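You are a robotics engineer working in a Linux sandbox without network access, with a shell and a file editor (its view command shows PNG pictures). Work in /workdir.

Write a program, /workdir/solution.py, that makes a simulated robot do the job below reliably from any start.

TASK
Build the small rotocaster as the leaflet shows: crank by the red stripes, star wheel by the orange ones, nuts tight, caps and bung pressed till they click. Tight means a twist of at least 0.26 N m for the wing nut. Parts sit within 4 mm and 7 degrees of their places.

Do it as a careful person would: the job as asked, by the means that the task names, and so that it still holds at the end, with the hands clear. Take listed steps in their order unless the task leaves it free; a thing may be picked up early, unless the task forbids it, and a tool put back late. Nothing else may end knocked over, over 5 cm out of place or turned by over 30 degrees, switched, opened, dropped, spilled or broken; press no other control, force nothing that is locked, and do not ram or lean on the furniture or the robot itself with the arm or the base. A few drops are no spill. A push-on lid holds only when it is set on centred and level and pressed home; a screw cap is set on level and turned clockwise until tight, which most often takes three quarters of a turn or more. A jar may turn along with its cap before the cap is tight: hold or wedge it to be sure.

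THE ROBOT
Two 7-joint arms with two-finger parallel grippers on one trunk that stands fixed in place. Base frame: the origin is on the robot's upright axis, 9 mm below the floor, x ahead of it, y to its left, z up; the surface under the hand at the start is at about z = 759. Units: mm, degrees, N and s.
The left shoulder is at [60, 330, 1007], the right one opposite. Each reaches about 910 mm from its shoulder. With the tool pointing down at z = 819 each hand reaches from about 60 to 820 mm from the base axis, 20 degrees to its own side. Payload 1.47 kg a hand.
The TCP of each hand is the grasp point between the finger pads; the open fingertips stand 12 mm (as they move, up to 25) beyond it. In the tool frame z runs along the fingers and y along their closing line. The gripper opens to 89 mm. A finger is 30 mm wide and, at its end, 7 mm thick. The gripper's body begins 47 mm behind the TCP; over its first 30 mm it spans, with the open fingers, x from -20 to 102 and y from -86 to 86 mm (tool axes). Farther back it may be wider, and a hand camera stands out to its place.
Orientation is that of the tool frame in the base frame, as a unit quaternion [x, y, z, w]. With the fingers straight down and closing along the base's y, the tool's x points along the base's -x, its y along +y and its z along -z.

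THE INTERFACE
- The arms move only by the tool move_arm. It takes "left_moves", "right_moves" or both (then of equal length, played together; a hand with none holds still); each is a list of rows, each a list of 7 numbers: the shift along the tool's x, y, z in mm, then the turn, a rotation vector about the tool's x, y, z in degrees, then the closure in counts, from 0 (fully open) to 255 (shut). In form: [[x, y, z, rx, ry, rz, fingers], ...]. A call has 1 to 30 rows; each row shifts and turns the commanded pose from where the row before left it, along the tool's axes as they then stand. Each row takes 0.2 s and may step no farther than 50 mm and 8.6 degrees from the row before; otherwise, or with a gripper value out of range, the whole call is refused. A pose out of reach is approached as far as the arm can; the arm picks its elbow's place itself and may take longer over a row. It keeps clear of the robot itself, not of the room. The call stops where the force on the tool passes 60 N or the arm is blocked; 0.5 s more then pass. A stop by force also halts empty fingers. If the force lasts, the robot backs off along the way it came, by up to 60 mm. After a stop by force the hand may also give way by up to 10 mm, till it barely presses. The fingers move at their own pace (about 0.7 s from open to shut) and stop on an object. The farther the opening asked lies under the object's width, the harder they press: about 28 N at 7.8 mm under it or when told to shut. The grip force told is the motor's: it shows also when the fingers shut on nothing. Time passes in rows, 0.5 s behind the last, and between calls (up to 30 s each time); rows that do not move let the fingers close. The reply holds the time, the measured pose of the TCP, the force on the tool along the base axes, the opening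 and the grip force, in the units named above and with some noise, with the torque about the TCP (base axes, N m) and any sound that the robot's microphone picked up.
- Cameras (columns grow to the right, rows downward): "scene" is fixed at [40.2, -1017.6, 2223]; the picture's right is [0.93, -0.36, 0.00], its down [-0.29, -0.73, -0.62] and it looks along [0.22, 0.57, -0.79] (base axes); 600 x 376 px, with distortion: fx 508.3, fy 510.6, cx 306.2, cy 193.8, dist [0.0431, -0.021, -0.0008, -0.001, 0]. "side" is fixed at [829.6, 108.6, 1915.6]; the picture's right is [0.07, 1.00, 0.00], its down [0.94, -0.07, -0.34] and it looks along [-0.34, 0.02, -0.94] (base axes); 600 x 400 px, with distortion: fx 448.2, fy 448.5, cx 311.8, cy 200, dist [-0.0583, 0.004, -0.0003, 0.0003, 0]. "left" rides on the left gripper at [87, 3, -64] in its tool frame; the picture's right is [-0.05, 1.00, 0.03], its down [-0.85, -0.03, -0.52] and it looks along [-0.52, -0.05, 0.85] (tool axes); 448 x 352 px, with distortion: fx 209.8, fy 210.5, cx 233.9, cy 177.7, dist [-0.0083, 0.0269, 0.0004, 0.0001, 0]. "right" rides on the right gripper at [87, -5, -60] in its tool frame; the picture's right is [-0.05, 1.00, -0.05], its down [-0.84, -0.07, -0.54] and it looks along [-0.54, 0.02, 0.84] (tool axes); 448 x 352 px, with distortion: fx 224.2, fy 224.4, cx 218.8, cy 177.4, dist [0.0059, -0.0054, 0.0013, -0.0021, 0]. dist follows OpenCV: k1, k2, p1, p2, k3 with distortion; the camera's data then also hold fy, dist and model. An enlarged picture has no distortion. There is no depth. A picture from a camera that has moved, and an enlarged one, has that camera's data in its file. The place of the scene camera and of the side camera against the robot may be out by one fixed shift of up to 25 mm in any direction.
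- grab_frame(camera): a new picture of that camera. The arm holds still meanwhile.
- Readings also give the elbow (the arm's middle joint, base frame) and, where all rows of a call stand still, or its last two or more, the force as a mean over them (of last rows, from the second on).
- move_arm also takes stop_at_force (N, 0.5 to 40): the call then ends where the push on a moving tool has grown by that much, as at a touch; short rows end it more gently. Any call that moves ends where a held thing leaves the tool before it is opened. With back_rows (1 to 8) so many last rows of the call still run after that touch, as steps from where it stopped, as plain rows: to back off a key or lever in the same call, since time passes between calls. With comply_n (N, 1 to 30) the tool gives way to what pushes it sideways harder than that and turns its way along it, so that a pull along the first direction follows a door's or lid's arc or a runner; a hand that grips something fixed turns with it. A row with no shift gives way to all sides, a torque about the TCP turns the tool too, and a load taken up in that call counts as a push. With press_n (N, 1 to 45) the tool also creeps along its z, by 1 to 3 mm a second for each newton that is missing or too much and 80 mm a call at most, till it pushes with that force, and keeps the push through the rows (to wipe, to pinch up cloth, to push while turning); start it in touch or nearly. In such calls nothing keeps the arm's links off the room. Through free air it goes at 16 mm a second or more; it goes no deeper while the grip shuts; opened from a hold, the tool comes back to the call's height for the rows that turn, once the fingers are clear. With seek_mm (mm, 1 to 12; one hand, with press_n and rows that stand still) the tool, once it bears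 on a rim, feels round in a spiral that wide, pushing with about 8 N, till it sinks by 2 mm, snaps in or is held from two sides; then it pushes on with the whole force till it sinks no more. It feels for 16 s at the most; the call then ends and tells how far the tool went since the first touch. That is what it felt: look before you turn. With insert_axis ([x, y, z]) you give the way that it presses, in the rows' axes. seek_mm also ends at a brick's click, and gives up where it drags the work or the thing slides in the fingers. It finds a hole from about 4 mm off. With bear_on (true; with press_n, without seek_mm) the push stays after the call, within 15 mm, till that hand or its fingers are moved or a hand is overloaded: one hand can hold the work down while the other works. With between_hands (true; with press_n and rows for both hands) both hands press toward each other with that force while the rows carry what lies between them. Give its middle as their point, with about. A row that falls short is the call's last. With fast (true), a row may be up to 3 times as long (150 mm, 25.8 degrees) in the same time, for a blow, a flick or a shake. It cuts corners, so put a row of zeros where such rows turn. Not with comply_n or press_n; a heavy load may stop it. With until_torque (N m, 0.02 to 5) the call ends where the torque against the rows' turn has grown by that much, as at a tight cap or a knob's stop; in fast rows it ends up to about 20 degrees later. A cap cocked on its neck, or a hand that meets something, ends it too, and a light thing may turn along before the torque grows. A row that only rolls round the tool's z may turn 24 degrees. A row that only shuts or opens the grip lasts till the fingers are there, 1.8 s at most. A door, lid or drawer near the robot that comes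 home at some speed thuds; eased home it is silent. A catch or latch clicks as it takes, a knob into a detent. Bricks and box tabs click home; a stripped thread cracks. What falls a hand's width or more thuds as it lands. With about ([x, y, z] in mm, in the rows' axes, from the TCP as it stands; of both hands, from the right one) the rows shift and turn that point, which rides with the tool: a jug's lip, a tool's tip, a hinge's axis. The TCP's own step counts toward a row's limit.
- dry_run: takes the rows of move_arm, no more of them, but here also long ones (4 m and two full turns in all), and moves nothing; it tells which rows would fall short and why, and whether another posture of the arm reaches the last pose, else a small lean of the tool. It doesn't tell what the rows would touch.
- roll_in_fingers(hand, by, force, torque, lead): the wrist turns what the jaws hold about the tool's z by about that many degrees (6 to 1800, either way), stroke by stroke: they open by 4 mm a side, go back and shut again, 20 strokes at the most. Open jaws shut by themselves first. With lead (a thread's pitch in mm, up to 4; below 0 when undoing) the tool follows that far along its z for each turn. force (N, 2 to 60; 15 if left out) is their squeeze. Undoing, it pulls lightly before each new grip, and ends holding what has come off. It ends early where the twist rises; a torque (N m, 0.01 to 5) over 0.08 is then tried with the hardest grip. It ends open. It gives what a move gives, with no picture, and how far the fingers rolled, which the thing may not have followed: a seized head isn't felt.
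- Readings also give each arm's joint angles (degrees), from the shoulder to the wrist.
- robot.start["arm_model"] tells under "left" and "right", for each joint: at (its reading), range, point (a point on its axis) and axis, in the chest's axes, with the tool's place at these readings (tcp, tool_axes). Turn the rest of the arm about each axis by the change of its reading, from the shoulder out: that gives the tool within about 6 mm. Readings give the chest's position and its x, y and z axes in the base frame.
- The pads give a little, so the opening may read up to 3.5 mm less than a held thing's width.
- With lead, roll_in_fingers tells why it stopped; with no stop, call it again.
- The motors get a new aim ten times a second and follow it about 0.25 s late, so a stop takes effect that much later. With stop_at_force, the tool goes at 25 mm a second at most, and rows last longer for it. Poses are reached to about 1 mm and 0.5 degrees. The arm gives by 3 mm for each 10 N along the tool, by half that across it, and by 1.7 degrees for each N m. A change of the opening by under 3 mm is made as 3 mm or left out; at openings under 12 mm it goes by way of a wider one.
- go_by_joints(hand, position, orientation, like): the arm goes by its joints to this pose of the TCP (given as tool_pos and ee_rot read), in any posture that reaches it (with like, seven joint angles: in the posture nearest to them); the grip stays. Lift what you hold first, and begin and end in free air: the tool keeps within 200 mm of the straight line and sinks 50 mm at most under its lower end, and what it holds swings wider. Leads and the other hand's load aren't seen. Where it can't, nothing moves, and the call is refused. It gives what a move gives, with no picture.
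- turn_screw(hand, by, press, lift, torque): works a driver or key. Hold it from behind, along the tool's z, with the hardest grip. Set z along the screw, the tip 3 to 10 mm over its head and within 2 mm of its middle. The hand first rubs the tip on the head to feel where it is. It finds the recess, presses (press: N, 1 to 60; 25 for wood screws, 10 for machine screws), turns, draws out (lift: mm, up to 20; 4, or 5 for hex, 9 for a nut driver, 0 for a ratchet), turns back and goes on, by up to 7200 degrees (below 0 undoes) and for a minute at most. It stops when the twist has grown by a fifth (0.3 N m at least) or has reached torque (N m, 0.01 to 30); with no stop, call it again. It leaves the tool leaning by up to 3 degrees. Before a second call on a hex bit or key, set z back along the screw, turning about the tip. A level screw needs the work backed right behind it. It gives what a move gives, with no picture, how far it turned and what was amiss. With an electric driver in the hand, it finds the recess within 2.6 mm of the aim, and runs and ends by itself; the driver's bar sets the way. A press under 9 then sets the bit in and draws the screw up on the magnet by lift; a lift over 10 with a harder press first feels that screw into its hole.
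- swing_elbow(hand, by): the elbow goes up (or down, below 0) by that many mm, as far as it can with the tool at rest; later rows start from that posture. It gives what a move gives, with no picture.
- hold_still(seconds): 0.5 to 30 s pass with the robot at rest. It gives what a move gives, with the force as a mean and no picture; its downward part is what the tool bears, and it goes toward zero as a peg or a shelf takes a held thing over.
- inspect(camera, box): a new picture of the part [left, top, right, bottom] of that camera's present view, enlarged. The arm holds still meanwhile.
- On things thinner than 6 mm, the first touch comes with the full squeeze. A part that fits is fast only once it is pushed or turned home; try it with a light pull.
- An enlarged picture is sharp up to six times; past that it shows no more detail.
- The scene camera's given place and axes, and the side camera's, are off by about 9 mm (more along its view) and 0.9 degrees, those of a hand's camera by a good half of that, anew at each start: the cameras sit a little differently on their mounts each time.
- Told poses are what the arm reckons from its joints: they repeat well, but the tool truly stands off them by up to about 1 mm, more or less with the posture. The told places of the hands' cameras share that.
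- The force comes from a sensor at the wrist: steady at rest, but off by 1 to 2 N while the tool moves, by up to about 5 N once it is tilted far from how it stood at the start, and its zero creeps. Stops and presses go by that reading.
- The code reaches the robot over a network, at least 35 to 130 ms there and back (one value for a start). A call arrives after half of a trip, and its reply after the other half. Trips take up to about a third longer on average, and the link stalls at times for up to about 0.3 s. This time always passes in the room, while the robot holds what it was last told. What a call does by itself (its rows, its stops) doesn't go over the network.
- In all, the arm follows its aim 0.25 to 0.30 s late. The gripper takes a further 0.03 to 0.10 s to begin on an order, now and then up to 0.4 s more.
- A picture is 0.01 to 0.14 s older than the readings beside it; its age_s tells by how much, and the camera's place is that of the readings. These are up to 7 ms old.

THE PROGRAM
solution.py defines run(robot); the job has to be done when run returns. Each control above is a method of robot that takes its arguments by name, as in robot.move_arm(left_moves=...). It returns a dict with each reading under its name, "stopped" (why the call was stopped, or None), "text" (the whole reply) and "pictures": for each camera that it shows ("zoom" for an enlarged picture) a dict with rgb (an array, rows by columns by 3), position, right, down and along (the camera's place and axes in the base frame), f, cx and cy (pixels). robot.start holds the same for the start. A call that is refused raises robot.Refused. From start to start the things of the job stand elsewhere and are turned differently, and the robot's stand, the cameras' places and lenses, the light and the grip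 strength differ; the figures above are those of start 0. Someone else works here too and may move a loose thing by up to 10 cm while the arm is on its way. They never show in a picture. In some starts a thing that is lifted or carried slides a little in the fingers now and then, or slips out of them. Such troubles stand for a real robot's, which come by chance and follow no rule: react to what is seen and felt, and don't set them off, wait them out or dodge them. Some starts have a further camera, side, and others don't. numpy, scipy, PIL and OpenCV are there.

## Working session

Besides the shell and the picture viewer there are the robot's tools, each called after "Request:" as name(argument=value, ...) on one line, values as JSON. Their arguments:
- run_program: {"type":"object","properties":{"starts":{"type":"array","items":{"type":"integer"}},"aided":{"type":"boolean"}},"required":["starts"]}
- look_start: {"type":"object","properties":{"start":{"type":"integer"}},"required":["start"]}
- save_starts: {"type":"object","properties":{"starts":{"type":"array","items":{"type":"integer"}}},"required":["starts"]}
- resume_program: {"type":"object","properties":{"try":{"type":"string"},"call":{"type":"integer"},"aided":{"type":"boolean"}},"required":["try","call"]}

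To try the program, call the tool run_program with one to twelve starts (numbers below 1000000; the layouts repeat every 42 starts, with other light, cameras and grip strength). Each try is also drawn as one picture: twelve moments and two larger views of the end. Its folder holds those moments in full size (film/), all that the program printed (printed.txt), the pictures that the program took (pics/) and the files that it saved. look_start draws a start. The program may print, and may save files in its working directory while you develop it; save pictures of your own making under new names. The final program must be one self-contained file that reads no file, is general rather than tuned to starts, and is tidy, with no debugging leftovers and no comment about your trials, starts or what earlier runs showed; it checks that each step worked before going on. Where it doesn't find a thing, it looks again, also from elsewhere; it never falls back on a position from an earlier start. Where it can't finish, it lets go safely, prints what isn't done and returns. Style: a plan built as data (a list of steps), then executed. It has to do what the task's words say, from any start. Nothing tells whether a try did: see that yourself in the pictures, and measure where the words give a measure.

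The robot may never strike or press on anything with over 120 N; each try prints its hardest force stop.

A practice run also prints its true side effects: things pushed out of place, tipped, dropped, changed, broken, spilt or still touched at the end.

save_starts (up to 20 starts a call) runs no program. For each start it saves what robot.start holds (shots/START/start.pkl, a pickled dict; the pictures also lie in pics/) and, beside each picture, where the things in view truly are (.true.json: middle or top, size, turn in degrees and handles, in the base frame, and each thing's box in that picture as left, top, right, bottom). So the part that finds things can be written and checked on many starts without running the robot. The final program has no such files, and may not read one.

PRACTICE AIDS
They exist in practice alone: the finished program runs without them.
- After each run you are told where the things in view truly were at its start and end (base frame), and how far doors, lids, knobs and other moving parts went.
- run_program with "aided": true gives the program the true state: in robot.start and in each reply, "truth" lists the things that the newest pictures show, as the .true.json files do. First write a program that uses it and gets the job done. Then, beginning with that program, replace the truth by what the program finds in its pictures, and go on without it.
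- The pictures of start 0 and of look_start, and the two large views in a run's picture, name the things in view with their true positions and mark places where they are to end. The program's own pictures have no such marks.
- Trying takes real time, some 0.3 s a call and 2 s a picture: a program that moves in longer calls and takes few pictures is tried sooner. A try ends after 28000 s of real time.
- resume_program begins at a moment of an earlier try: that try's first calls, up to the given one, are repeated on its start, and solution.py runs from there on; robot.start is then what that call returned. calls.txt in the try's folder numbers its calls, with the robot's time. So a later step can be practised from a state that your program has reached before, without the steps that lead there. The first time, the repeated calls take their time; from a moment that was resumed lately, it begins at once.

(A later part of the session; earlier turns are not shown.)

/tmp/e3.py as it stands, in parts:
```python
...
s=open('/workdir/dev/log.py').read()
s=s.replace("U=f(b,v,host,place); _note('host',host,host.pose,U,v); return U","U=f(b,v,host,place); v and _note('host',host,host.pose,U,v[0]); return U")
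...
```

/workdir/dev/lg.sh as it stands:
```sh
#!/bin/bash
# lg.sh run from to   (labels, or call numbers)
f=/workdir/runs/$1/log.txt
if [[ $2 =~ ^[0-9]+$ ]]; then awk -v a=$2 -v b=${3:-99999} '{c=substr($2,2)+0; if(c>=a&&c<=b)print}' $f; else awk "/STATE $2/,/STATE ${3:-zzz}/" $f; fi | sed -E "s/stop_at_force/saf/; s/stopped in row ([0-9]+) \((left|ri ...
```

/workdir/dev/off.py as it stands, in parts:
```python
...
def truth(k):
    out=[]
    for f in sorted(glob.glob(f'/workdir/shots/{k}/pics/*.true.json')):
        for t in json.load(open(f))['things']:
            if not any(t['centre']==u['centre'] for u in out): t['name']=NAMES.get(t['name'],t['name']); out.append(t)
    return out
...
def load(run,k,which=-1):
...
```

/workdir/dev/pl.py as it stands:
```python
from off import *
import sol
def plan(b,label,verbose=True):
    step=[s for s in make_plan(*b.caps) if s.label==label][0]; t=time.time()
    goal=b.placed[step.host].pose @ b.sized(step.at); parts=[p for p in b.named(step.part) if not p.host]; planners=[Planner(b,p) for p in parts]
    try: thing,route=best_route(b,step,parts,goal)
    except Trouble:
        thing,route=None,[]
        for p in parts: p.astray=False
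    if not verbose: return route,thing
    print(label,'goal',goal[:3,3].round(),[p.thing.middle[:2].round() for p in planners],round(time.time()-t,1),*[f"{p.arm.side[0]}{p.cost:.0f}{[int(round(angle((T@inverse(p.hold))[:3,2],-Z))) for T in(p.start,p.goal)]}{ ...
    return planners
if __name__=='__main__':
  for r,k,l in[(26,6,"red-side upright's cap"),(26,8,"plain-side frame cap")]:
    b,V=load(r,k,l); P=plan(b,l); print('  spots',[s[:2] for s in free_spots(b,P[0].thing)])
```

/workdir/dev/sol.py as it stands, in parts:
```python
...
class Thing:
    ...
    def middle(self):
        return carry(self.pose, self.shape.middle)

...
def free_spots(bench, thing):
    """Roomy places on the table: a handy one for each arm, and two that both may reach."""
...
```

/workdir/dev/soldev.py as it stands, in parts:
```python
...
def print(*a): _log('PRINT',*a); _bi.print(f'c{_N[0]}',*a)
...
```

```bash
cd /workdir; ls runs/037_start30 runs/037_start30/film | head -40; cat src/d_arm.py
```

```text
runs/037_start30:
calls.txt
data.pkl
film
film.png
log.txt
pics
printed.txt
rgb.bin
solution.py
start.pkl
states.pkl
texts.txt

runs/037_start30/film:
00_0s.png
01_28s.png
02_69s.png
03_100s.png
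04_154s.png
05_196s.png
06_243s.png
07_306s.png
08_385s.png
09_568s.png
10_718s.png
11_888s.png
# ---------------------------------------------------------------------------
# An arm with its gripper and camera
# ---------------------------------------------------------------------------

FULL_GAP = 88.8
GIVE = 0.5  # mm that the arm yields for each newton
MOST_PRESS = 45  # N; a harder push has to be made by going deeper
DOWN = np.diag([1.0, -1.0, -1.0])


class Trouble(Exception):
    """Something didn't work out; the step is looked at afresh."""


def tool_axes(yaw, lean=(0, 0, 0)):
    """Fingers down with the camera toward `yaw`, then leaning by a rotation vector."""
    return turn(lean) @ turn(Z * yaw) @ DOWN


def yaw_of(T):
    """The yaw that the tool would have if it were set upright."""
    return heading(turn(unit(np.cross(Z, T[:3, 2])) * angle(-Z, T[:3, 2])) @ T[:3, 0])


def tip_reach(gap):
    """How far the fingertips stand beyond the TCP; the fingers swing on links."""
    return np.sqrt(55 ** 2 - ((gap - 18) / 2) ** 2) - 29.9


@functools.lru_cache(maxsize=None)
def hand_boxes(gap):
    """The hand as (low corner, high corner) boxes in the tool frame; the first four are the fingers."""
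    tip, half = tip_reach(gap), gap / 2
    finger = np.array([[(-16, half, tip - 42), (16, half + 7, tip)],
                       [(-8.5, half, tip - 46), (8.5, half + 13.5, tip - 8)],
                       [(-14, half + 1, tip - 75), (14, half + 26, tip - 41)],
                       [(-14, half + 1, tip - 85), (14, half + 38, tip - 49)],
                       [(-8, half + 1, tip - 95), (8, min(half + 51, 86), tip - 57)]])
    other = (finger * [1, -1, 1])
    fingers = np.stack([finger, np.sort(other, axis=1)], 1).reshape(-1, 2, 3)
    body = [[(-24, -52, -80), (24, 52, -47)], [(-40, -52, -160), (40, 52, -80)],
            [(-60, -17, -127), (-30, 17, -76)], [(70, -22, -108), (112, 22, -64)],
            [(35, -8, -130), (80, 8, -88)], [(-46, -46, -290), (46, 46, -160)]]
    return np.vstack([fingers, body])


def box_corners(boxes):
    picks = np.array(list(itertools.product((0, 1), repeat=3)))
    return boxes[:, picks, [0, 1, 2]].reshape(-1, 3)


def box_distance(boxes, points):
    """The least distance between any of the boxes and any of the points."""
    if not len(points):
        return np.inf
    apart = np.maximum(np.maximum(boxes[:, None, 0] - points, points - boxes[:, None, 1]), 0)
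    return np.sqrt(np.einsum("bpj,bpj->bp", apart, apart).min())


def sensitivity(tool, pivots, axes):
    """How the tool shifts and turns for a degree about each of the axes."""
    return np.c_[np.radians(np.cross(axes, tool[:3, 3] - pivots)), axes].T


class Arm:
    def __init__(self, robot, side):
        self.robot, self.side, self.reading = robot, side, robot.start
        self.outward = 1 if side == "left" else -1
        model = robot.start["arm_model"][side]
        chest = pose(robot.start["chest position"], np.array(robot.start["chest axes"]).T)
        self.zero, self.limits = np.array(model["at"]), np.array(model["range"])
        self.pivots, self.axes = carry(chest, model["point"]), unit(model["axis"]) @ chest[:3, :3].T
        self.zero_tool = chest @ pose(model["tcp"], np.array(model["tool_axes"]).T)
        self.shoulder, self.joint_errors = self.pivots[0], np.zeros(7)
        self.lens = View(robot.start["pictures"][side], self.tool)
        self.told_mount = self.mount = self.lens.mount
        self.table_tints = [(-0.12, 0.15, 4.5)]
        self.aim, self.doubt, self.closure = self.tool, 1.0, 0
        self.parking = pose((280, self.outward * 680, 1120), tool_axes(self.outward * 57))
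        self.load, self.hold, self.held_gap = None, None, 0.0
        self.idle_force, self.idle_twist, self.heard = np.zeros(3), 0.0, ""

    @property
    def told_tool(self):
        return pose(self.read("tool_pos"), Rotation.from_quat(self.read("ee_rot")).as_matrix())

    @property
    def tool(self):
        return nudged(self.told_tool, self.jacobian(self.read("joint angles")) @ self.joint_errors)

    @property
    def gap(self):
        return float(self.read("finger_gap"))

    @property
    def force(self):
        return self.read("contact_force") - self.idle_force

    @property
    def twist(self):
        """The torque against a clockwise turn, as seen from above."""
        return self.read("moment")[2] - self.idle_twist

    @property
    def wanted_gap(self):
        return FULL_GAP * (1 - self.closure / 255)

    def read(self, name):
        return np.array(self.reading[f"{self.side}_{name}"], float)

    # Kinematics

    def chain(self, joints):
        """The tool's pose and each joint's pivot and axis at these joint angles."""
        R, p, pivots, axes = np.eye(3), np.zeros(3), [], []
        for pivot, axis, by in zip(self.pivots, self.axes, joints - self.zero):
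            pivots.append(R @ pivot + p)
            axes.append(R @ axis)
            R = R @ turn(axis * by)
            p = pivots[-1] - R @ pivot
        return pose(p, R) @ self.zero_tool, np.array(pivots), np.array(axes)

    def jacobian(self, joints):
        return sensitivity(*self.chain(joints))

    def solve(self, T, joints):
        """Joint angles near the given ones that put the tool at T, or None."""
        weights = np.array([1, 1, 1, 4, 4, 4])
        for _ in range(30):
            tool, pivots, axes = self.chain(joints)
            error = twist_between(tool, T) * weights
            if np.abs(error).max() < 0.5:
                return joints
            J = sensitivity(tool, pivots, axes) * weights[:, None]
            step = J.T @ np.linalg.solve(J @ J.T + 0.02 * np.eye(6), error)
            joints = joints + step / max(1, np.abs(step).max() / 20)
        return None

    def adopt(self, mount, joint_errors):
        """Goes by this calibration from now on."""
        self.mount, self.joint_errors = mount, joint_errors
        self.aim, self.doubt = self.tool, 1.0

    def bearing(self, T):
        return heading(T[:3, 3] - self.shoulder)

    def elbow_up(self, T):
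        """The elbow-up joint angles for a tool pose, or None."""
        wrist = T[:3, 3] - 247 * T[:3, 2] - self.shoulder
        if np.linalg.norm(wrist) > 720:
            return None
        bearing = heading(wrist)
        roll = wrap(yaw_of(T) - bearing)
        joints = self.solve(T, np.array([-self.outward * bearing, 10, 0, 105, 0, 65, self.outward * roll]))
        return None if joints is None else np.r_[joints[:6], wrap(joints[6])]

    def posture(self, T):
        """The joint angles for a tool pose, or None if it is out of easy reach."""
        joints = self.elbow_up(T)
        return joints if joints is not None and self.slack(joints) > 0 else None

    def forearm(self, T):
        """Points from about the elbow to the wrist, with the tool at T."""
        back = T[:3, 3] - 247 * T[:3, 2]
        part_way = 0.42 * (back - self.shoulder)
        elbow = self.shoulder + part_way + Z * np.sqrt(max(295 ** 2 - part_way @ part_way, 0))
        return np.linspace(elbow, back + 76 * unit(np.cross(T[:3, 2], np.cross(elbow - back, T[:3, 2]))), 9)

    def slack(self, joints):
        """About how many degrees the joints keep from their ends, from odd postures, and from the other arm."""
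        ends = np.minimum(joints - self.limits[:, 0], self.limits[:, 1] - joints)
        from_other_arm = np.linalg.norm((self.chain(joints)[1] - self.shoulder * [1, -1, 1])[:, :2], axis=1).min()
        return min(ends.min() - 4, ends[6] - 12, joints[1] + 66, 62 - abs(joints[2]), joints[3] - 40, 140 - joints[5],
                   (from_other_arm - 270) / 3)

    def within_reach(self, T):
        """T, drawn toward the shoulder or pushed off it as far as the wrist needs."""
        wrist = T[:3, 3] - 247 * T[:3, 2] - self.shoulder
        out, farthest = np.hypot(*wrist[:2]), np.sqrt(max(655 ** 2 - wrist[2] ** 2, 250 ** 2))
        if not 210 < out < farthest and self.posture(T) is None:
            return shifted(T, unit(wrist * [1, 1, 0]) * (np.clip(out, 210, farthest) - out))
        return T

    def way_to(self, T):
        """The tool's poses while the joints turn evenly from where they are to their elbow-up angles for T."""
        now, then = self.read("joint angles"), self.elbow_up(T)
        if then is None:
            raise Trouble(f"the {self.side} arm can't reach that far")
        steps = int((np.abs(then - now) / [3, 3, 3, 3, 6, 6, 7.5]).max()) + 2
        return [self.aim, *[self.chain(joints)[0] for joints in np.linspace(now, then, steps)[1:-1]], T]

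    # Moving

    def rows(self, path, stride):
        """Rows of move_arm that lead from the commanded pose through the poses of the path."""
        rows, here = [], self.aim
        for T in path:
            shift, by = T[:3, 3] - here[:3, 3], rotvec(inverse(here) @ T)
            n = int(np.ceil(max(np.linalg.norm(shift) / stride, np.linalg.norm(by) / 8.4) - 1e-6))
            if np.abs([*shift, *by[:2]]).max() < 1e-6:
                shift, by, n = 0 * shift, by * Z, int(np.ceil(abs(by[2]) / 23))
            rows += [[*shift / n @ here[:3, :3] @ turn(by * i / n), *by / n] for i in range(n)]
            here = T
        return rows

    def set_gap(self, gap):
        """The opening that the fingers take from the next move on."""
        self.closure = int(np.clip(round(255 * (1 - gap / FULL_GAP)), 0, 255))

    def call(self, control, **arguments):
        try:
            reply = getattr(self.robot, control)(**arguments)
        except self.robot.Refused as refusal:
            raise Trouble(f"the {self.side} arm refused: {refusal}") from refusal
        self.heard += reply.get("heard") or ""
        return reply

    def note(self, reading):
        """Takes in the reply to a move; returns why the move was stopped, if it was."""
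        self.reading = reading
        if self.load and self.gap < 0.6 * self.held_gap:
            thing, self.load, self.aim, self.doubt = self.load, None, self.tool, 9.0
            thing.pose, thing.astray = self.tool @ self.hold, True
            raise Trouble(f"the {thing.name} has slipped out of the fingers")
        return reading["stopped"]

    def send(self, rows, **options):
        rows = [[float(v) for v in row] + [self.closure] for row in rows]
        return self.note(self.call("move_arm", **{self.side + "_moves": rows}, **options))

    def move(self, *path, stride=45, **options):
        """Goes through free air; True unless something stopped it."""
        rows = self.rows(path, stride) + [[0] * 6]
        self.doubt += (0.003 * np.linalg.norm(path[-1][:3, 3] - self.aim[:3, 3])) ** 2 + 1e-3
        self.aim = path[-1]
        if any(self.send(rows[i:i + 30], **options) for i in range(0, len(rows), 30)):
            self.aim, self.doubt = self.tool, 1.0
            return False
        miss = twist_between(self.aim, self.tool)
        arrived = np.abs(miss).max() < 2.5 or self.doubt > 5
        gain = self.doubt / (self.doubt + 0.12) if arrived else 1.0
        self.aim = nudged(self.aim, miss * np.repeat([gain, max(gain, 0.5)], 3))
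        self.doubt = 0.12 * gain
        return arrived

    def settle(self, T, point, way):
        """Goes to T, and tries again while this point of the tool ends off the line along `way`."""
        for _ in range(4):
            self.move(T)
            miss = carry(T, point) - carry(self.tool, point)
            if np.linalg.norm(np.cross(miss, way)) < 0.35 and abs(miss @ way) < 3:
                return
            T = shifted(T, -0.4 * way)
        if np.linalg.norm(miss) > 3:
            raise Trouble(f"the {self.side} hand can't get to its place")

    def tare(self):
        self.idle_force, self.idle_twist = self.read("contact_force"), self.read("moment")[2]

    def advance(self, way, distance, force, stride=4.0):
        """Goes straight on till it is pushed back with this force; True if it was."""
        n = int(np.clip(distance / stride, 1, 29)) + 1
        touched = self.send([[*way @ self.aim[:3, :3] * distance / n, 0, 0, 0]] * n, stop_at_force=force)
        gone = (self.tool - self.aim)[:3, 3] @ way if touched else distance
        self.aim = shifted(self.aim, way * gone)
        return bool(touched)

    def press(self, way, force, path=(), rest=5, **options):
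        """Pushes along `way` with this force, all along the path; returns why it was stopped, if it was."""
        rows = self.rows(path, 3) + [[0] * 6] * rest
        stopped = self.send(rows, press_n=float(np.clip(force - self.idle_force @ way, 1, MOST_PRESS)),
                            insert_axis=(way @ self.aim[:3, :3]).tolist(), **options)
        aim = path[-1] if path else self.aim
        self.aim = self.tool if stopped else shifted(aim, way * (((self.tool - aim)[:3, 3] - GIVE * self.force) @ way))
        self.doubt = 9.0
        if force > MOST_PRESS and not stopped:
            self.move(shifted(self.aim, way * (force - MOST_PRESS) * 0.3), stride=0.5)
        return stopped

    def yielded(self, way):
        """The commanded pose, moved so as to take most of the sideways strain off the hand."""
        return shifted(self.aim, 0.25 * (self.force - way * (self.force @ way)))

    def ease(self, way):
        """Stops pushing."""
        self.press(way, 1, rest=4 + int(np.linalg.norm(self.force) / 6))
        self.move(self.tool, stride=3)

    def room_to_roll(self, sense):
        """How many degrees the wrist may still roll clockwise (+1) or the other way (-1)."""
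        return 158 + sense * self.outward * self.read("joint angles")[6]

    def grip(self, gap):
        """Opens or shuts the fingers; returns the opening that they reach."""
        self.set_gap(gap)
        self.send([[0] * 6] * 2)
        return self.gap

    def rejoin(self, T):
        """Goes to T by the joints, ending elbow-up; False if there is no way."""
        joints = self.posture(T)
        T = nudged(T, -self.jacobian(joints) @ self.joint_errors)
        try:
            reading = self.call("go_by_joints", hand=self.side, position=T[:3, 3].tolist(), like=joints.tolist(),
                                orientation=Rotation.from_matrix(T[:3, :3]).as_quat().tolist())
        except Trouble:
            return False
        stopped = self.note(reading)
        self.aim, self.doubt = self.tool, 1.0
        if stopped:
            raise Trouble(f"the {self.side} arm was held up on its way")
        return True

    # Looking

    def fingers(self):
        """The fingers as a shape, to tell what they hide; a little enlarged unless that would cover a thin load."""
        margin = np.array([-0.7, -0.2, -0.2] if 1.5 < self.gap < 6 else [1.2] * 3)
        return Screen([box(*extents.T) for extents in hand_boxes(self.gap)[:6] + [-margin, margin]])

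    def picture(self, window=None):
        """A picture from the hand: all of it, or the window (left, top, right, bottom) enlarged."""
        if window is None:
            picture = self.call("grab_frame", camera=self.side)["pictures"][self.side]
        else:
            window = [int(round(v)) for v in window]
            picture = self.call("inspect", camera=self.side, box=window)["pictures"]["zoom"]
        told, jacobian = camera_pose(picture) @ inverse(self.told_mount), self.jacobian(self.read("joint angles"))
        view = View(picture, nudged(told, jacobian @ self.joint_errors), self.mount)
        view.arm, view.fingers, view.told, view.jacobian = self, self.fingers(), told, jacobian
        return view

    def look(self, points, margin=1.25):
        """An enlarged picture that takes in these points."""
        size = self.lens.size
        pixels = np.clip(self.lens.project(points, self.tool @ self.mount), 0, size)
        half = size * np.clip((np.ptp(pixels, axis=0) * margin / size).max(), 1 / 6, 0.995) / 2
        middle = np.clip((pixels.min(0) + pixels.max(0)) / 2, half, size - half)
        return self.picture([*middle - half, *middle + half])

    def with_camera_at(self, eye, R):
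        return pose(eye - R @ self.mount[:3, 3], R)
```

```bash
cd /workdir; dev/lg.sh 037_start31 670 740 | head -60; grep -i survey runs/037_start31/log.txt | cut -c1-900; grep -i survey runs/037_start30/log.txt | cut -c1-900
```

```text
[c670 p128] l {p1} [622.5 20. 945.8] F [.2 -.2 .7] M [.05 .02 -.02] g 30.8
[c672 p129] hand batten [.1 -. -.1] [-. .1 .] sup .84
[c672 p129] host inner frame [-.3 .1 -.3] [-. -. .] sup .76
[c672 p129] (state)
[c678 p130] host inner frame [-.1 .1 .2] [. . .1] sup .8
[c678 p130] CHECK 1 True [.4 -.4 1.2 .2 -.5 -.]
[c678 p130] == STATE first wing nut
[c678 p130] PRINT first wing nut: no wing nut lies so that it can be taken
[c680 p130] (state)
[c681 p130] go_b l
[c684 p130] go_b r
[c686 p131] go_b r
[c687 p132] cand wing nut True (0.46, [519, -408, 746]) (0.44, [519, -409, 746]) (0.41, [517, -408, 746]) (0.4, [514, -412, 756])
[c688 p132] go_b r
[c690 p133] go_b r
[c692 p134] go_b r
[c693 p135] examine wing nut .67 [518.8 -408.9 756.1] [-. .01 1.]
[c694 p135] go_b r
[c696 p136] go_b r
[c697 p136] go_b r
[c699 p137] go_b r
[c700 p137] go_b r
[c701 p138] examine wing nut .41 [290. -327.5 756.4] [. -. 1.]
[c701 p138] PRINT first wing nut: no wing nut lies so that it can be taken
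[c703 p138] (state)
[c704 p138] go_b r
[c706 p139] go_b r
[c708 p140] go_b r
[c709 p141] cand wing nut True (0.28, [289, -326, 746]) (0.24, [289, -326, 746]) (0.23, [519, -409, 746]) (0.23, [438, -498, 746])
[c710 p141] go_b r
[c712 p142] go_b r
[c713 p142] go_b r
[c715 p143] go_b r
[c716 p143] go_b r
[c717 p144] examine wing nut .42 [290.2 -327.6 756.3] [-. . 1.]
[c718 p144] go_b r
[c720 p145] go_b r
[c722 p146] go_b r
[c723 p147] examine wing nut .64 [518.8 -409.1 756.7] [.01 .01 1.]
[c723 p147] PRINT first wing nut: no wing nut lies so that it can be taken
[c725 p147] (state)
[c726 p147] go_b r
[c728 p148] go_b r
[c729 p149] cand wing nut True (0.2, [743, -365, 781]) (0.2, [747, -357, 771]) (0.19, [435, -498, 746]) (0.17, [680, -90, 766])
[c730 p149] go_b r
[c732 p150] go_b r
[c734 p151] go_b r
[c735 p152] examine wing nut .03 [750.4 -366.3 768.9] [.45 -.89 .04]
[c736 p152] go_b r
[c738 p153] go_b r
[c739 p154] examine wing nut .01 [433.5 -502.1 754.7] [-.02 -.19 -.98]
[c740 p154] go_b r
[226s c59 p24] surveyed 0.97 745.96 []
[229s c59 p24] surveyed 1.07 751.52 []
```

View /workdir/runs/037_start30/film/11_888s.png

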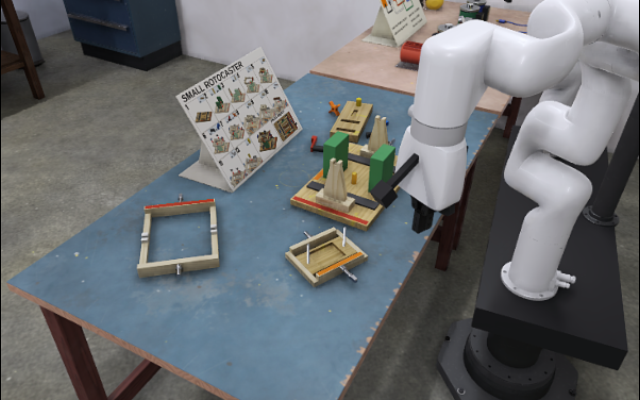

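```bash
cd /workdir; cat src/e_bench.py; cat src/hh_finishing.py
```

```text
# ---------------------------------------------------------------------------
# The bench: what stands on it, and how to get about without touching it
# ---------------------------------------------------------------------------

CELL, CORNER, CELLS = 5, np.array([-100, -1000]), (280, 400)
USUAL_TABLE = 750
FOREARM = 110  # the room that the forearm needs round its axis
SLIDE = 30  # how far a load may slide down in the fingers unnoticed


def cells(points):
    return tuple(np.clip((points[:, :2] - CORNER) / CELL + 0.5, 0, np.array(CELLS) - 1).astype(int).T)


def cell_points(z):
    return np.dstack([*(np.indices(CELLS) * CELL + CORNER[:, None, None]), np.full(CELLS, z)])


@functools.lru_cache(maxsize=None)
def hand_points(gap):
    """Points at most 45 mm apart throughout the hand."""
    return np.vstack([list(itertools.product(*[np.linspace(a, b, int((b - a) / 45) + 2) for a, b in extents.T]))
                      for extents in hand_boxes(gap)])


class Thing:
    def __init__(self, name, shape, T):
        self.name, self.shape, self.pose = name, shape, T
        self.astray = False  # it has left its pose, and must be searched for
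        self.examined = False  # its pose was worked out from several sides
        self.fast = False  # it was heard or felt to be fast in its place
        self.host, self.place = None, None  # what it is built onto, and where it belongs within that

    @property
    def middle(self):
        return carry(self.pose, self.shape.middle)

    @property
    def corners(self):
        return carry(self.pose, self.shape.vertices)


def footprint(thing, margin=0):
    """The cells under a thing's corners, as pixels of a map."""
    return np.array(cells(thing.corners + margin * unit((thing.corners - thing.middle) * [1, 1, 0]))[::-1]).T


class Obstacles:
    """The table, the robot's trunk and some things, as they stand at one moment."""

    def __init__(self, things, table):
        self.things, self.table = things, table
        self.points = np.vstack([np.zeros((1, 3))] + [carry(thing.pose, thing.shape.skin) for thing in things])

    def heights(self):
        heights = np.full(CELLS, self.table + (0 if self.things else 200), np.float32)
        heights[cell_points(0)[..., 0] < 110] = 1080
        np.maximum.at(heights, cells(self.points), self.points[:, 2])
        return cv2.dilate(heights, cv2.getStructuringElement(cv2.MORPH_ELLIPSE, (13, 13)))

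    def clearance(self, T, gap):
        """How far the hand at T keeps from everything, up to 12 mm."""
        boxes = hand_boxes(gap)
        corners = carry(T, box_corners(boxes))
        room = min(corners[:, 2].min() - self.table, 12)
        if room > 0:
            near = ((self.points > corners.min(0) - room) & (self.points < corners.max(0) + room)).all(1)
            room = min(room, box_distance(boxes, carry(inverse(T), self.points[near])))
        for thing in self.things:
            near = np.linalg.norm(corners - thing.middle, axis=1) < thing.shape.radius + room
            if room > 0 and near.any():
                room = min(room, thing.shape.outside(carry(inverse(thing.pose), corners[near])))
        return room

    def under_forearm(self, arm, T):
        """How far the things beneath stand up into the forearm's way, with the tool at T."""
        apart = self.points[self.points[:, 2] > self.table + 40][::3, None] - arm.forearm(T)
        chords = FOREARM ** 2 - (apart[..., :2] ** 2).sum(-1)
        return (apart[..., 2][chords > 0] + np.sqrt(chords[chords > 0])).max(initial=0)

    def rise(self, arm, T, points):
        """How far the tool must rise from T for these points of its frame, and the forearm, to pass over everything."""
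        points = carry(T, points)
        return max((self.heights[cells(points)] - points[:, 2]).max() + 22, self.under_forearm(arm, T))


class Bench:
    def __init__(self, robot):
        self.arms = [Arm(robot, side) for side in ("left", "right")]
        self.active, self.doubted, self.shapes = None, False, {}
        self.venture, self.mishaps = [], []  # the tool pose now aimed at, and those at which something went wrong
        self.latest = None  # the step that was done last
        self.letdowns = []  # the points at which a part seemed to lie, but didn't
        self.forget()

    def forget(self):
        """Drops all that was learnt from pictures."""
        self.things, self.placed, self.scale, self.leaflet_size = [], {}, 1.0, 1.0
        self.table, self.bare = USUAL_TABLE, np.zeros(CELLS, np.float32)
        for arm in self.arms:
            arm.adopt(arm.told_mount, np.zeros(7))

    def shape(self, name):
        scale = self.leaflet_size if name == "leaflet" else self.scale
        if (name, scale) not in self.shapes:
            self.shapes[name, scale] = Shape(SOLIDS[name], scale)
        return self.shapes[name, scale]

    def sized(self, T):
        """A pose within the nominal kit, for the kit at hand."""
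        return pose(T[:3, 3] * self.scale, T[:3, :3])

    def add(self, name, T):
        self.things.append(Thing(name, self.shape(name), T))
        return self.things[-1]

    def named(self, name):
        return [thing for thing in self.present() if thing.name == name]

    def present(self, *left_out):
        return [thing for thing in self.things if thing not in left_out and not thing.astray]

    def screens(self, *left_out):
        return [(thing.shape, thing.pose) for thing in self.present(*left_out)]

    def obstacles(self, *left_out):
        return Obstacles(self.present(*left_out), self.table)

    def table_outline(self):
        bare = cv2.erode(np.uint8(self.bare > 0.5), np.ones((3, 3))) > 0
        return cv2.convexHull(np.float32(cell_points(0)[bare][:, :2]))

    def shun_venture(self):
        """Makes the tool pose last aimed at less likely to be chosen again."""
        self.mishaps, self.venture = self.mishaps + self.venture, []

    def shift(self, thing, T):
        """Notes that a thing, with all that is built on it, is at T."""
        for rider in self.things:
            if rider.host is thing:
                self.shift(rider, T @ inverse(thing.pose) @ rider.pose)
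        thing.pose = pose(T[:3, 3], turn(rotvec(T)))

    def unbuild(self, thing):
        """Notes that a thing is no part of the build."""
        thing.host, self.placed = None, {label: part for label, part in self.placed.items() if part is not thing}

    def bulk(self, arm, slide=0):
        """Points throughout the hand and its load, in the tool frame."""
        points = [hand_points(0), hand_points(int(max(arm.gap, arm.wanted_gap)))]
        if arm.load:
            load = carry(arm.hold, arm.load.shape.skin[::3])
            points += [load, load + Z * slide, load - arm.aim[2, :3] * slide]
        return np.vstack(points)

    def over(self, arm, T, least, slide=0):
        """T, raised by at least so much, and till the hand and its load are above everything."""
        return arm.within_reach(shifted(T, Z * max(self.obstacles(arm.load).rise(arm, T, self.bulk(arm, slide)), least)))

    def route(self, arm, T, obstacles):
        """Poses that lead over everything on the way from where the hand is, and down to T."""
        path, points = arm.way_to(T), self.bulk(arm, SLIDE)
        lifts = np.array([max(obstacles.rise(arm, P, points) + 15, 0) for P in path])
        lifts = np.minimum(np.maximum.accumulate(lifts), np.maximum.accumulate(lifts[::-1])[::-1])
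        path = [arm.within_reach(shifted(P, Z * lift)) for P, lift in zip(path, lifts)]
        return [shifted(P, Z * max(obstacles.rise(arm, P, points), 0)) for P in path] + [T]

    def swing(self, arm, T, obstacles):
        """Goes to T by the joints, if their plain way there is short and clear; True if it did."""
        if arm.posture(T) is None:
            return False
        tools, points = np.array(arm.way_to(T)), self.bulk(arm, SLIDE)
        track, line = tools[:, :3, 3], np.linspace(arm.aim[:3, 3], T[:3, 3], len(tools))
        return (np.linalg.norm(track - line, axis=1).max() < 170 and track[:, 2].min() > line[:, 2].min() - 35
                and all(obstacles.rise(arm, P, points) < 10 for P in tools) and arm.rejoin(T))

    def travel(self, arm, T):
        """Takes the hand to T, a pose with free air above it, once the other arm is out of the way.

        Long stretches are gone by the joints, which keeps the elbow up.
        """
        if self.active not in (None, arm):
            self.park(self.active)
        self.active, obstacles, raised = arm, self.obstacles(arm.load), self.over(arm, arm.aim, 0, SLIDE)
        if np.linalg.norm((raised - arm.aim)[:3, 3]) > 5 or not arm.load and abs(arm.gap - arm.wanted_gap) > 5:
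            arm.move(raised)
        path = self.route(arm, T, obstacles)
        while path:
            gone = next((n for n in range(len(path), 4, -1) if self.swing(arm, path[n - 1], obstacles)), 0)
            if not gone and not arm.move(*path[:5]) and len(path) <= 5:
                raise Trouble(f"the {arm.side} arm was held up on its way")
            del path[:gone or 5]

    def park(self, arm):
        self.travel(arm, arm.parking)
        self.active = None
# ---------------------------------------------------------------------------
# Making parts fast, and checking them
# ---------------------------------------------------------------------------

TIGHT = 0.26  # N m
PITCH, STUD_END = 1.0, 9  # the studs' thread, and how far they stand over the batten
JUST_CLEAR = 1.2  # how far over the batten a nut is run down to
WINGS_FREE = 50  # the opening at which the fingers pass round a nut's wings


def offset_from_place(thing, host_pose):
    """How a thing is shifted and turned off its place, in the host's axes; a round one's place turns with it."""
    within = inverse(host_pose) @ thing.pose
    if thing.name in ("wing nut", "bung", "peg"):
        thing.place = pose(thing.place[:3, 3], turn(Z * heading(within[:3, 0])))
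    return min((twist_between(thing.place, T) for T in alike(thing, within)), key=np.linalg.norm)


def seen_in_place(bench, step, views, proud):
    """Whether the views show the part in its place, or at most `proud` mm short of it; notes where it is if so."""
    thing, host = bench.placed[step.label], bench.placed[step.host]
    screens, spread = bench.screens(thing), np.repeat([1.5, min(80 / thing.shape.radius, 2)], 3)

    def measure(host_pose):
        shift, tilt = offset_from_place(thing, host_pose).reshape(2, 3)
        excused = step.way * np.clip(shift @ step.way, -proud, 0)
        return excused, shift - excused, np.linalg.norm(tilt)

    starts = host.pose @ shifted(thing.place, measure(host.pose)[0]), thing.pose
    fits = [fit(thing.shape, T, views, spread, screens, 5) for T in starts]
    borne = [support(thing.shape, T, views, screens) for T in fits]
    thing.pose = fits[int(borne[1] > borne[0] + 0.15)]
    excused, shift, tilt = measure(host_in(bench, views, host, thing.place))
    leeway, play = 1.25 if len(views) > 1 else 1, np.array(step.play)
    seen = max(borne) > SEEN and np.linalg.norm(shift) < 4 * leeway and tilt < 5.2 * leeway
    thing.pose = host.pose @ shifted(thing.place, excused + np.clip(shift, -play, play)) if seen else starts[0]
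    return seen


def check_closely(bench, step, proud=0):
    """Looks from several sides whether the part sits in its place, and if not, how it lies."""
    thing = bench.placed[step.label]
    views = look_round(bench, thing)
    if views and not seen_in_place(bench, step, views, proud):
        found = examine(bench, thing, views) > CREDIBLE
        lies = thing.pose
        if not (found and seen_in_place(bench, step, views, proud)):
            thing.pose, thing.astray, bench.doubted = lies, not found, True
            bench.unbuild(thing)
            raise Trouble(f"the {thing.name} doesn't sit in its place")


def check(bench, step, proud=0):
    thing = bench.placed[step.label]
    if not seen_in_place(bench, step, [bench.active.look(thing.corners, 1.8)], proud) and not thing.fast:
        check_closely(bench, step, proud)


def release(bench, step, proud=0):
    if bench.active.load:
        let_go(bench, bench.active)
        check(bench, step, proud)


def confirm(bench, step):
    release(bench, step)
    check_closely(bench, step)


def press_home(bench, step):
    """Presses on the part with the shut fingers till it clicks."""
    thing = bench.placed[step.label]
    thing.fast |= any("snap" in arm.heard for arm in bench.arms)
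    release(bench, step, 0 if thing.fast else FINISHES[step.finish].proud)
    if thing.fast:
        return
    top, poses = carry(thing.pose, Z * thing.shape.vertices[:, 2].max()), []
    for yaw, lean, axis in itertools.product(range(0, 360, 90), (0, -10, 10, -20, 20), (X, Y)):
        R = tool_axes(heading(thing.pose[:3, 0]) + yaw) @ turn(axis * lean)
        tip = [*-np.sign(R[2, :2].round(2)) * (14, 6), tip_reach(0)]
        poses.append(pose(top - R @ tip, R))
    arm, T = easiest(bench, poses, 0, thing)
    arm.set_gap(0)
    bench.travel(arm, bench.over(arm, T, 20))
    arm.grip(0)
    arm.settle(shifted(T, Z * 8), Z * 20, -Z)
    arm.tare()
    arm.advance(-Z, 13, 4, 1.5)
    for force, rock in [(12, 0), (20, 0), (28, 0), (36, 0), (45, 0), (45, 1.5), (45, 3), (53, 0)]:
        if "snap" not in arm.heard:
            arm.press(-Z, force, [shifted(arm.yielded(-Z), rock * aside) for aside in (X, Y, -X, -Y, 0 * Z)])
    arm.ease(-Z)
    arm.move(shifted(arm.aim, Z * 15), stride=5)
    arm.set_gap(60)
    withdraw(bench, arm)
    thing.fast = "snap" in arm.heard
    check(bench, step)
    if not thing.fast:
        bench.unbuild(thing)
        raise Trouble(f"the {thing.name} didn't click")


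def nut_height(nut):
    """How far the nut stands above the batten."""
    return (nut.pose - nut.host.pose @ nut.place)[2, 3]


def at_wings(bench, nut, yaw):
    """The tool's pose for holding the nut's wings, turned about as the yaw says."""
    wings = heading(nut.pose[:3, 0])
    return pose(nut.pose[:3, 3] + Z * (13 * bench.scale + tip_reach(3)), tool_axes(yaw + wrap(2 * (wings - yaw)) / 2))


def shut_on_wings(arm):
    arm.tare()
    if not 1.5 < arm.grip(0) < 5.5:
        raise Trouble("the fingers missed the nut's wings")


def open_from_wings(arm):
    arm.move(arm.tool, stride=3)
    arm.grip(WINGS_FREE)


@contextlib.contextmanager
def holding_nut(bench, step):
    """Has a hand hold the step's nut on its stud, and let go of it afterward."""
    arm, nut = bench.active, bench.placed[step.label]
    if not arm.load:
        arm, T = easiest(bench, [at_wings(bench, nut, yaw) for yaw in (0, 180)], WINGS_FREE, nut)
        arm.set_gap(WINGS_FREE)
        bench.travel(arm, bench.over(arm, T, 35))
        find_host(bench, arm, nut.host)
        check(bench, step, STUD_END)
        T = at_wings(bench, nut, heading(T[:3, 0]))
        arm.settle(shifted(T, Z * 12), Z * 25, -Z)
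        if arm.advance(-Z, 12, 5):
            raise Trouble("the fingers met something on their way round the nut")
    try:
        if not arm.load:
            shut_on_wings(arm)
        arm.load = None
        yield nut
    finally:
        open_from_wings(arm)
    withdraw(bench, arm)
    check(bench, step, STUD_END)


def twist(bench, nut, by, pace, **options):
    """Turns the nut clockwise, leaning on it lightly, stroke by stroke; True if that was stopped."""
    arm, sense = bench.active, np.sign(by)
    while by * sense > 2:
        room = arm.room_to_roll(sense)
        if room < min(abs(by), 15):
            open_from_wings(arm)
            T = at_wings(bench, nut, heading(arm.tool[:3, 0]))
            arm.move(*[shifted(T, Z) @ pose(R=turn(-Z * sense * back)) for back in (0, 90, 180)])
            arm.move(T @ pose(R=turn(Z * 180)))
            shut_on_wings(arm)
            room += 180
        stroke, centre = min(abs(by), room, 28 * pace), nut.pose[:3, 3]
        turns = np.linspace(0, sense * stroke, int(np.ceil(stroke / pace)) + 1)[1:]
        stopped = arm.press(-Z, 4, [pose(centre, turn(-Z * a)) @ shifted(arm.aim, -centre) for a in turns], 2, **options)
        sunk = sense * (room - arm.room_to_roll(sense)) * PITCH / 360
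        nut.pose, by = pose(centre - Z * sunk, turn(Z * heading(arm.tool[:3, 0]))), by - turns[-1]
        if stopped:
            return True
    return False


def screw_down(bench, step, torque=-np.inf, back_off=0):
    """Runs the nut down till it is just clear of the batten, and then on till it resists with this torque."""
    with holding_nut(bench, step) as nut:
        arm, gently = bench.active, True
        for _ in range(3):
            if nut_height(nut) > JUST_CLEAR + 1:
                twist(bench, nut, 360 * (nut_height(nut) - JUST_CLEAR) / PITCH, 8, until_torque=0.25)
        if nut_height(nut) > JUST_CLEAR + 2.5:
            raise Trouble("the nut doesn't run down its stud")
        for count in itertools.count():
            if arm.twist >= torque:
                break
            if count > 90 or nut_height(nut) < -3:
                raise Trouble("the nut doesn't get tight")
            stopped = twist(bench, nut, 4.5, 1.2) if gently else twist(bench, nut, 36, 3, until_torque=0.15)
            gently = stopped or arm.twist > 0.08
        nut.fast |= torque > TIGHT
        twist(bench, nut, -back_off, 8)


# How a part is made fast, how hard it is nudged into its place before, and how proud of that it may stand then.
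# One nut alone tips the batten: so the first is only run down, and the second backed off from its first touch,
# before they are tightened in turn.
Finish = collections.namedtuple("Finish", "action nudge proud")
FINISHES = {"set": Finish(release, 7, 2), "push": Finish(release, 7, 2.5), "confirm": Finish(confirm, 7, 2.5),
            "click": Finish(press_home, 6, 3.8), "plug": Finish(press_home, 8, 7),
            "run down": Finish(screw_down, 4, 8),
            "touch down": Finish(functools.partial(screw_down, torque=0.45 * TIGHT, back_off=80), 4, 8),
            "tighten": Finish(functools.partial(screw_down, torque=1.5 * TIGHT), 4, 8)}
```

```bash
cd /workdir/dev; cat > t30.py <<'E'
from pl import *
for r,k,l in[(37,30,'outer frame'),(37,31,'first wing nut')]:
    b,V=load(r,k,l)
    print(b.scale,b.table,[(t.name,t.middle.round()) for t in b.things if t.name in('outer frame','wing nut','board','leaflet')])
    try: print([(t['name'],t['centre']) for t in truth(k) if t['name'] in('outer frame','wing nut')])
    except Exception as e: print(e)
    P=plan(b,l); print([p.can_take for p in P],[s[:2] for s in free_spots(b,P[0].thing)], b.arms[0].shoulder, b.arms[0].limits)
E
python3 t30.py; ls ../shots
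```

```text
1.0721677502300366 751.5223907134856 [('board', array([555., 122., 776.])), ('leaflet', array([956.,  79., 902.])), ('outer frame', array([902., 514., 766.])), ('wing nut', array([ 529., -143.,  763.])), ('wing nut', array([363.,  43., 763.]))]
[]
outer frame goal [555. 122. 889.] [array([902., 514.])] 22.2
[True] [array([795., 460.]), array([855., 470.])] [  60.1  330.1 1007.1] [[-175.  175.]
 [-116.  118.]
 [-175.  175.]
 [  -3.  181.]
 [-175.  175.]
 [ -95.  178.]
 [-175.  175.]]
0.9655474332149685 745.9552051876916 [('board', array([624.,  19., 768.])), ('leaflet', array([948., -42., 891.])), ('outer frame', array([634.,  17., 883.])), ('wing nut', array([ 289., -328.,  756.])), ('wing nut', array([ 518., -409.,  756.]))]
[]
first wing nut goal [670.   8. 927.] [array([ 289., -328.]), array([ 518., -409.])] 1.7
[True, True] [array([ 385., -120.]), array([375.,  -5.]), array([440., 240.]), array([ 425., -185.])] [  60.03  330.11 1007.  ] [[-175.  175.]
 [-116.  118.]
 [-175.  175.]
 [  -3.  181.]
 [-175.  175.]
 [ -95.  178.]
 [-175.  175.]]
0
1
10
11
12
13
14
15
16
17
18
19
2
3
4
5
6
7
8
9
```

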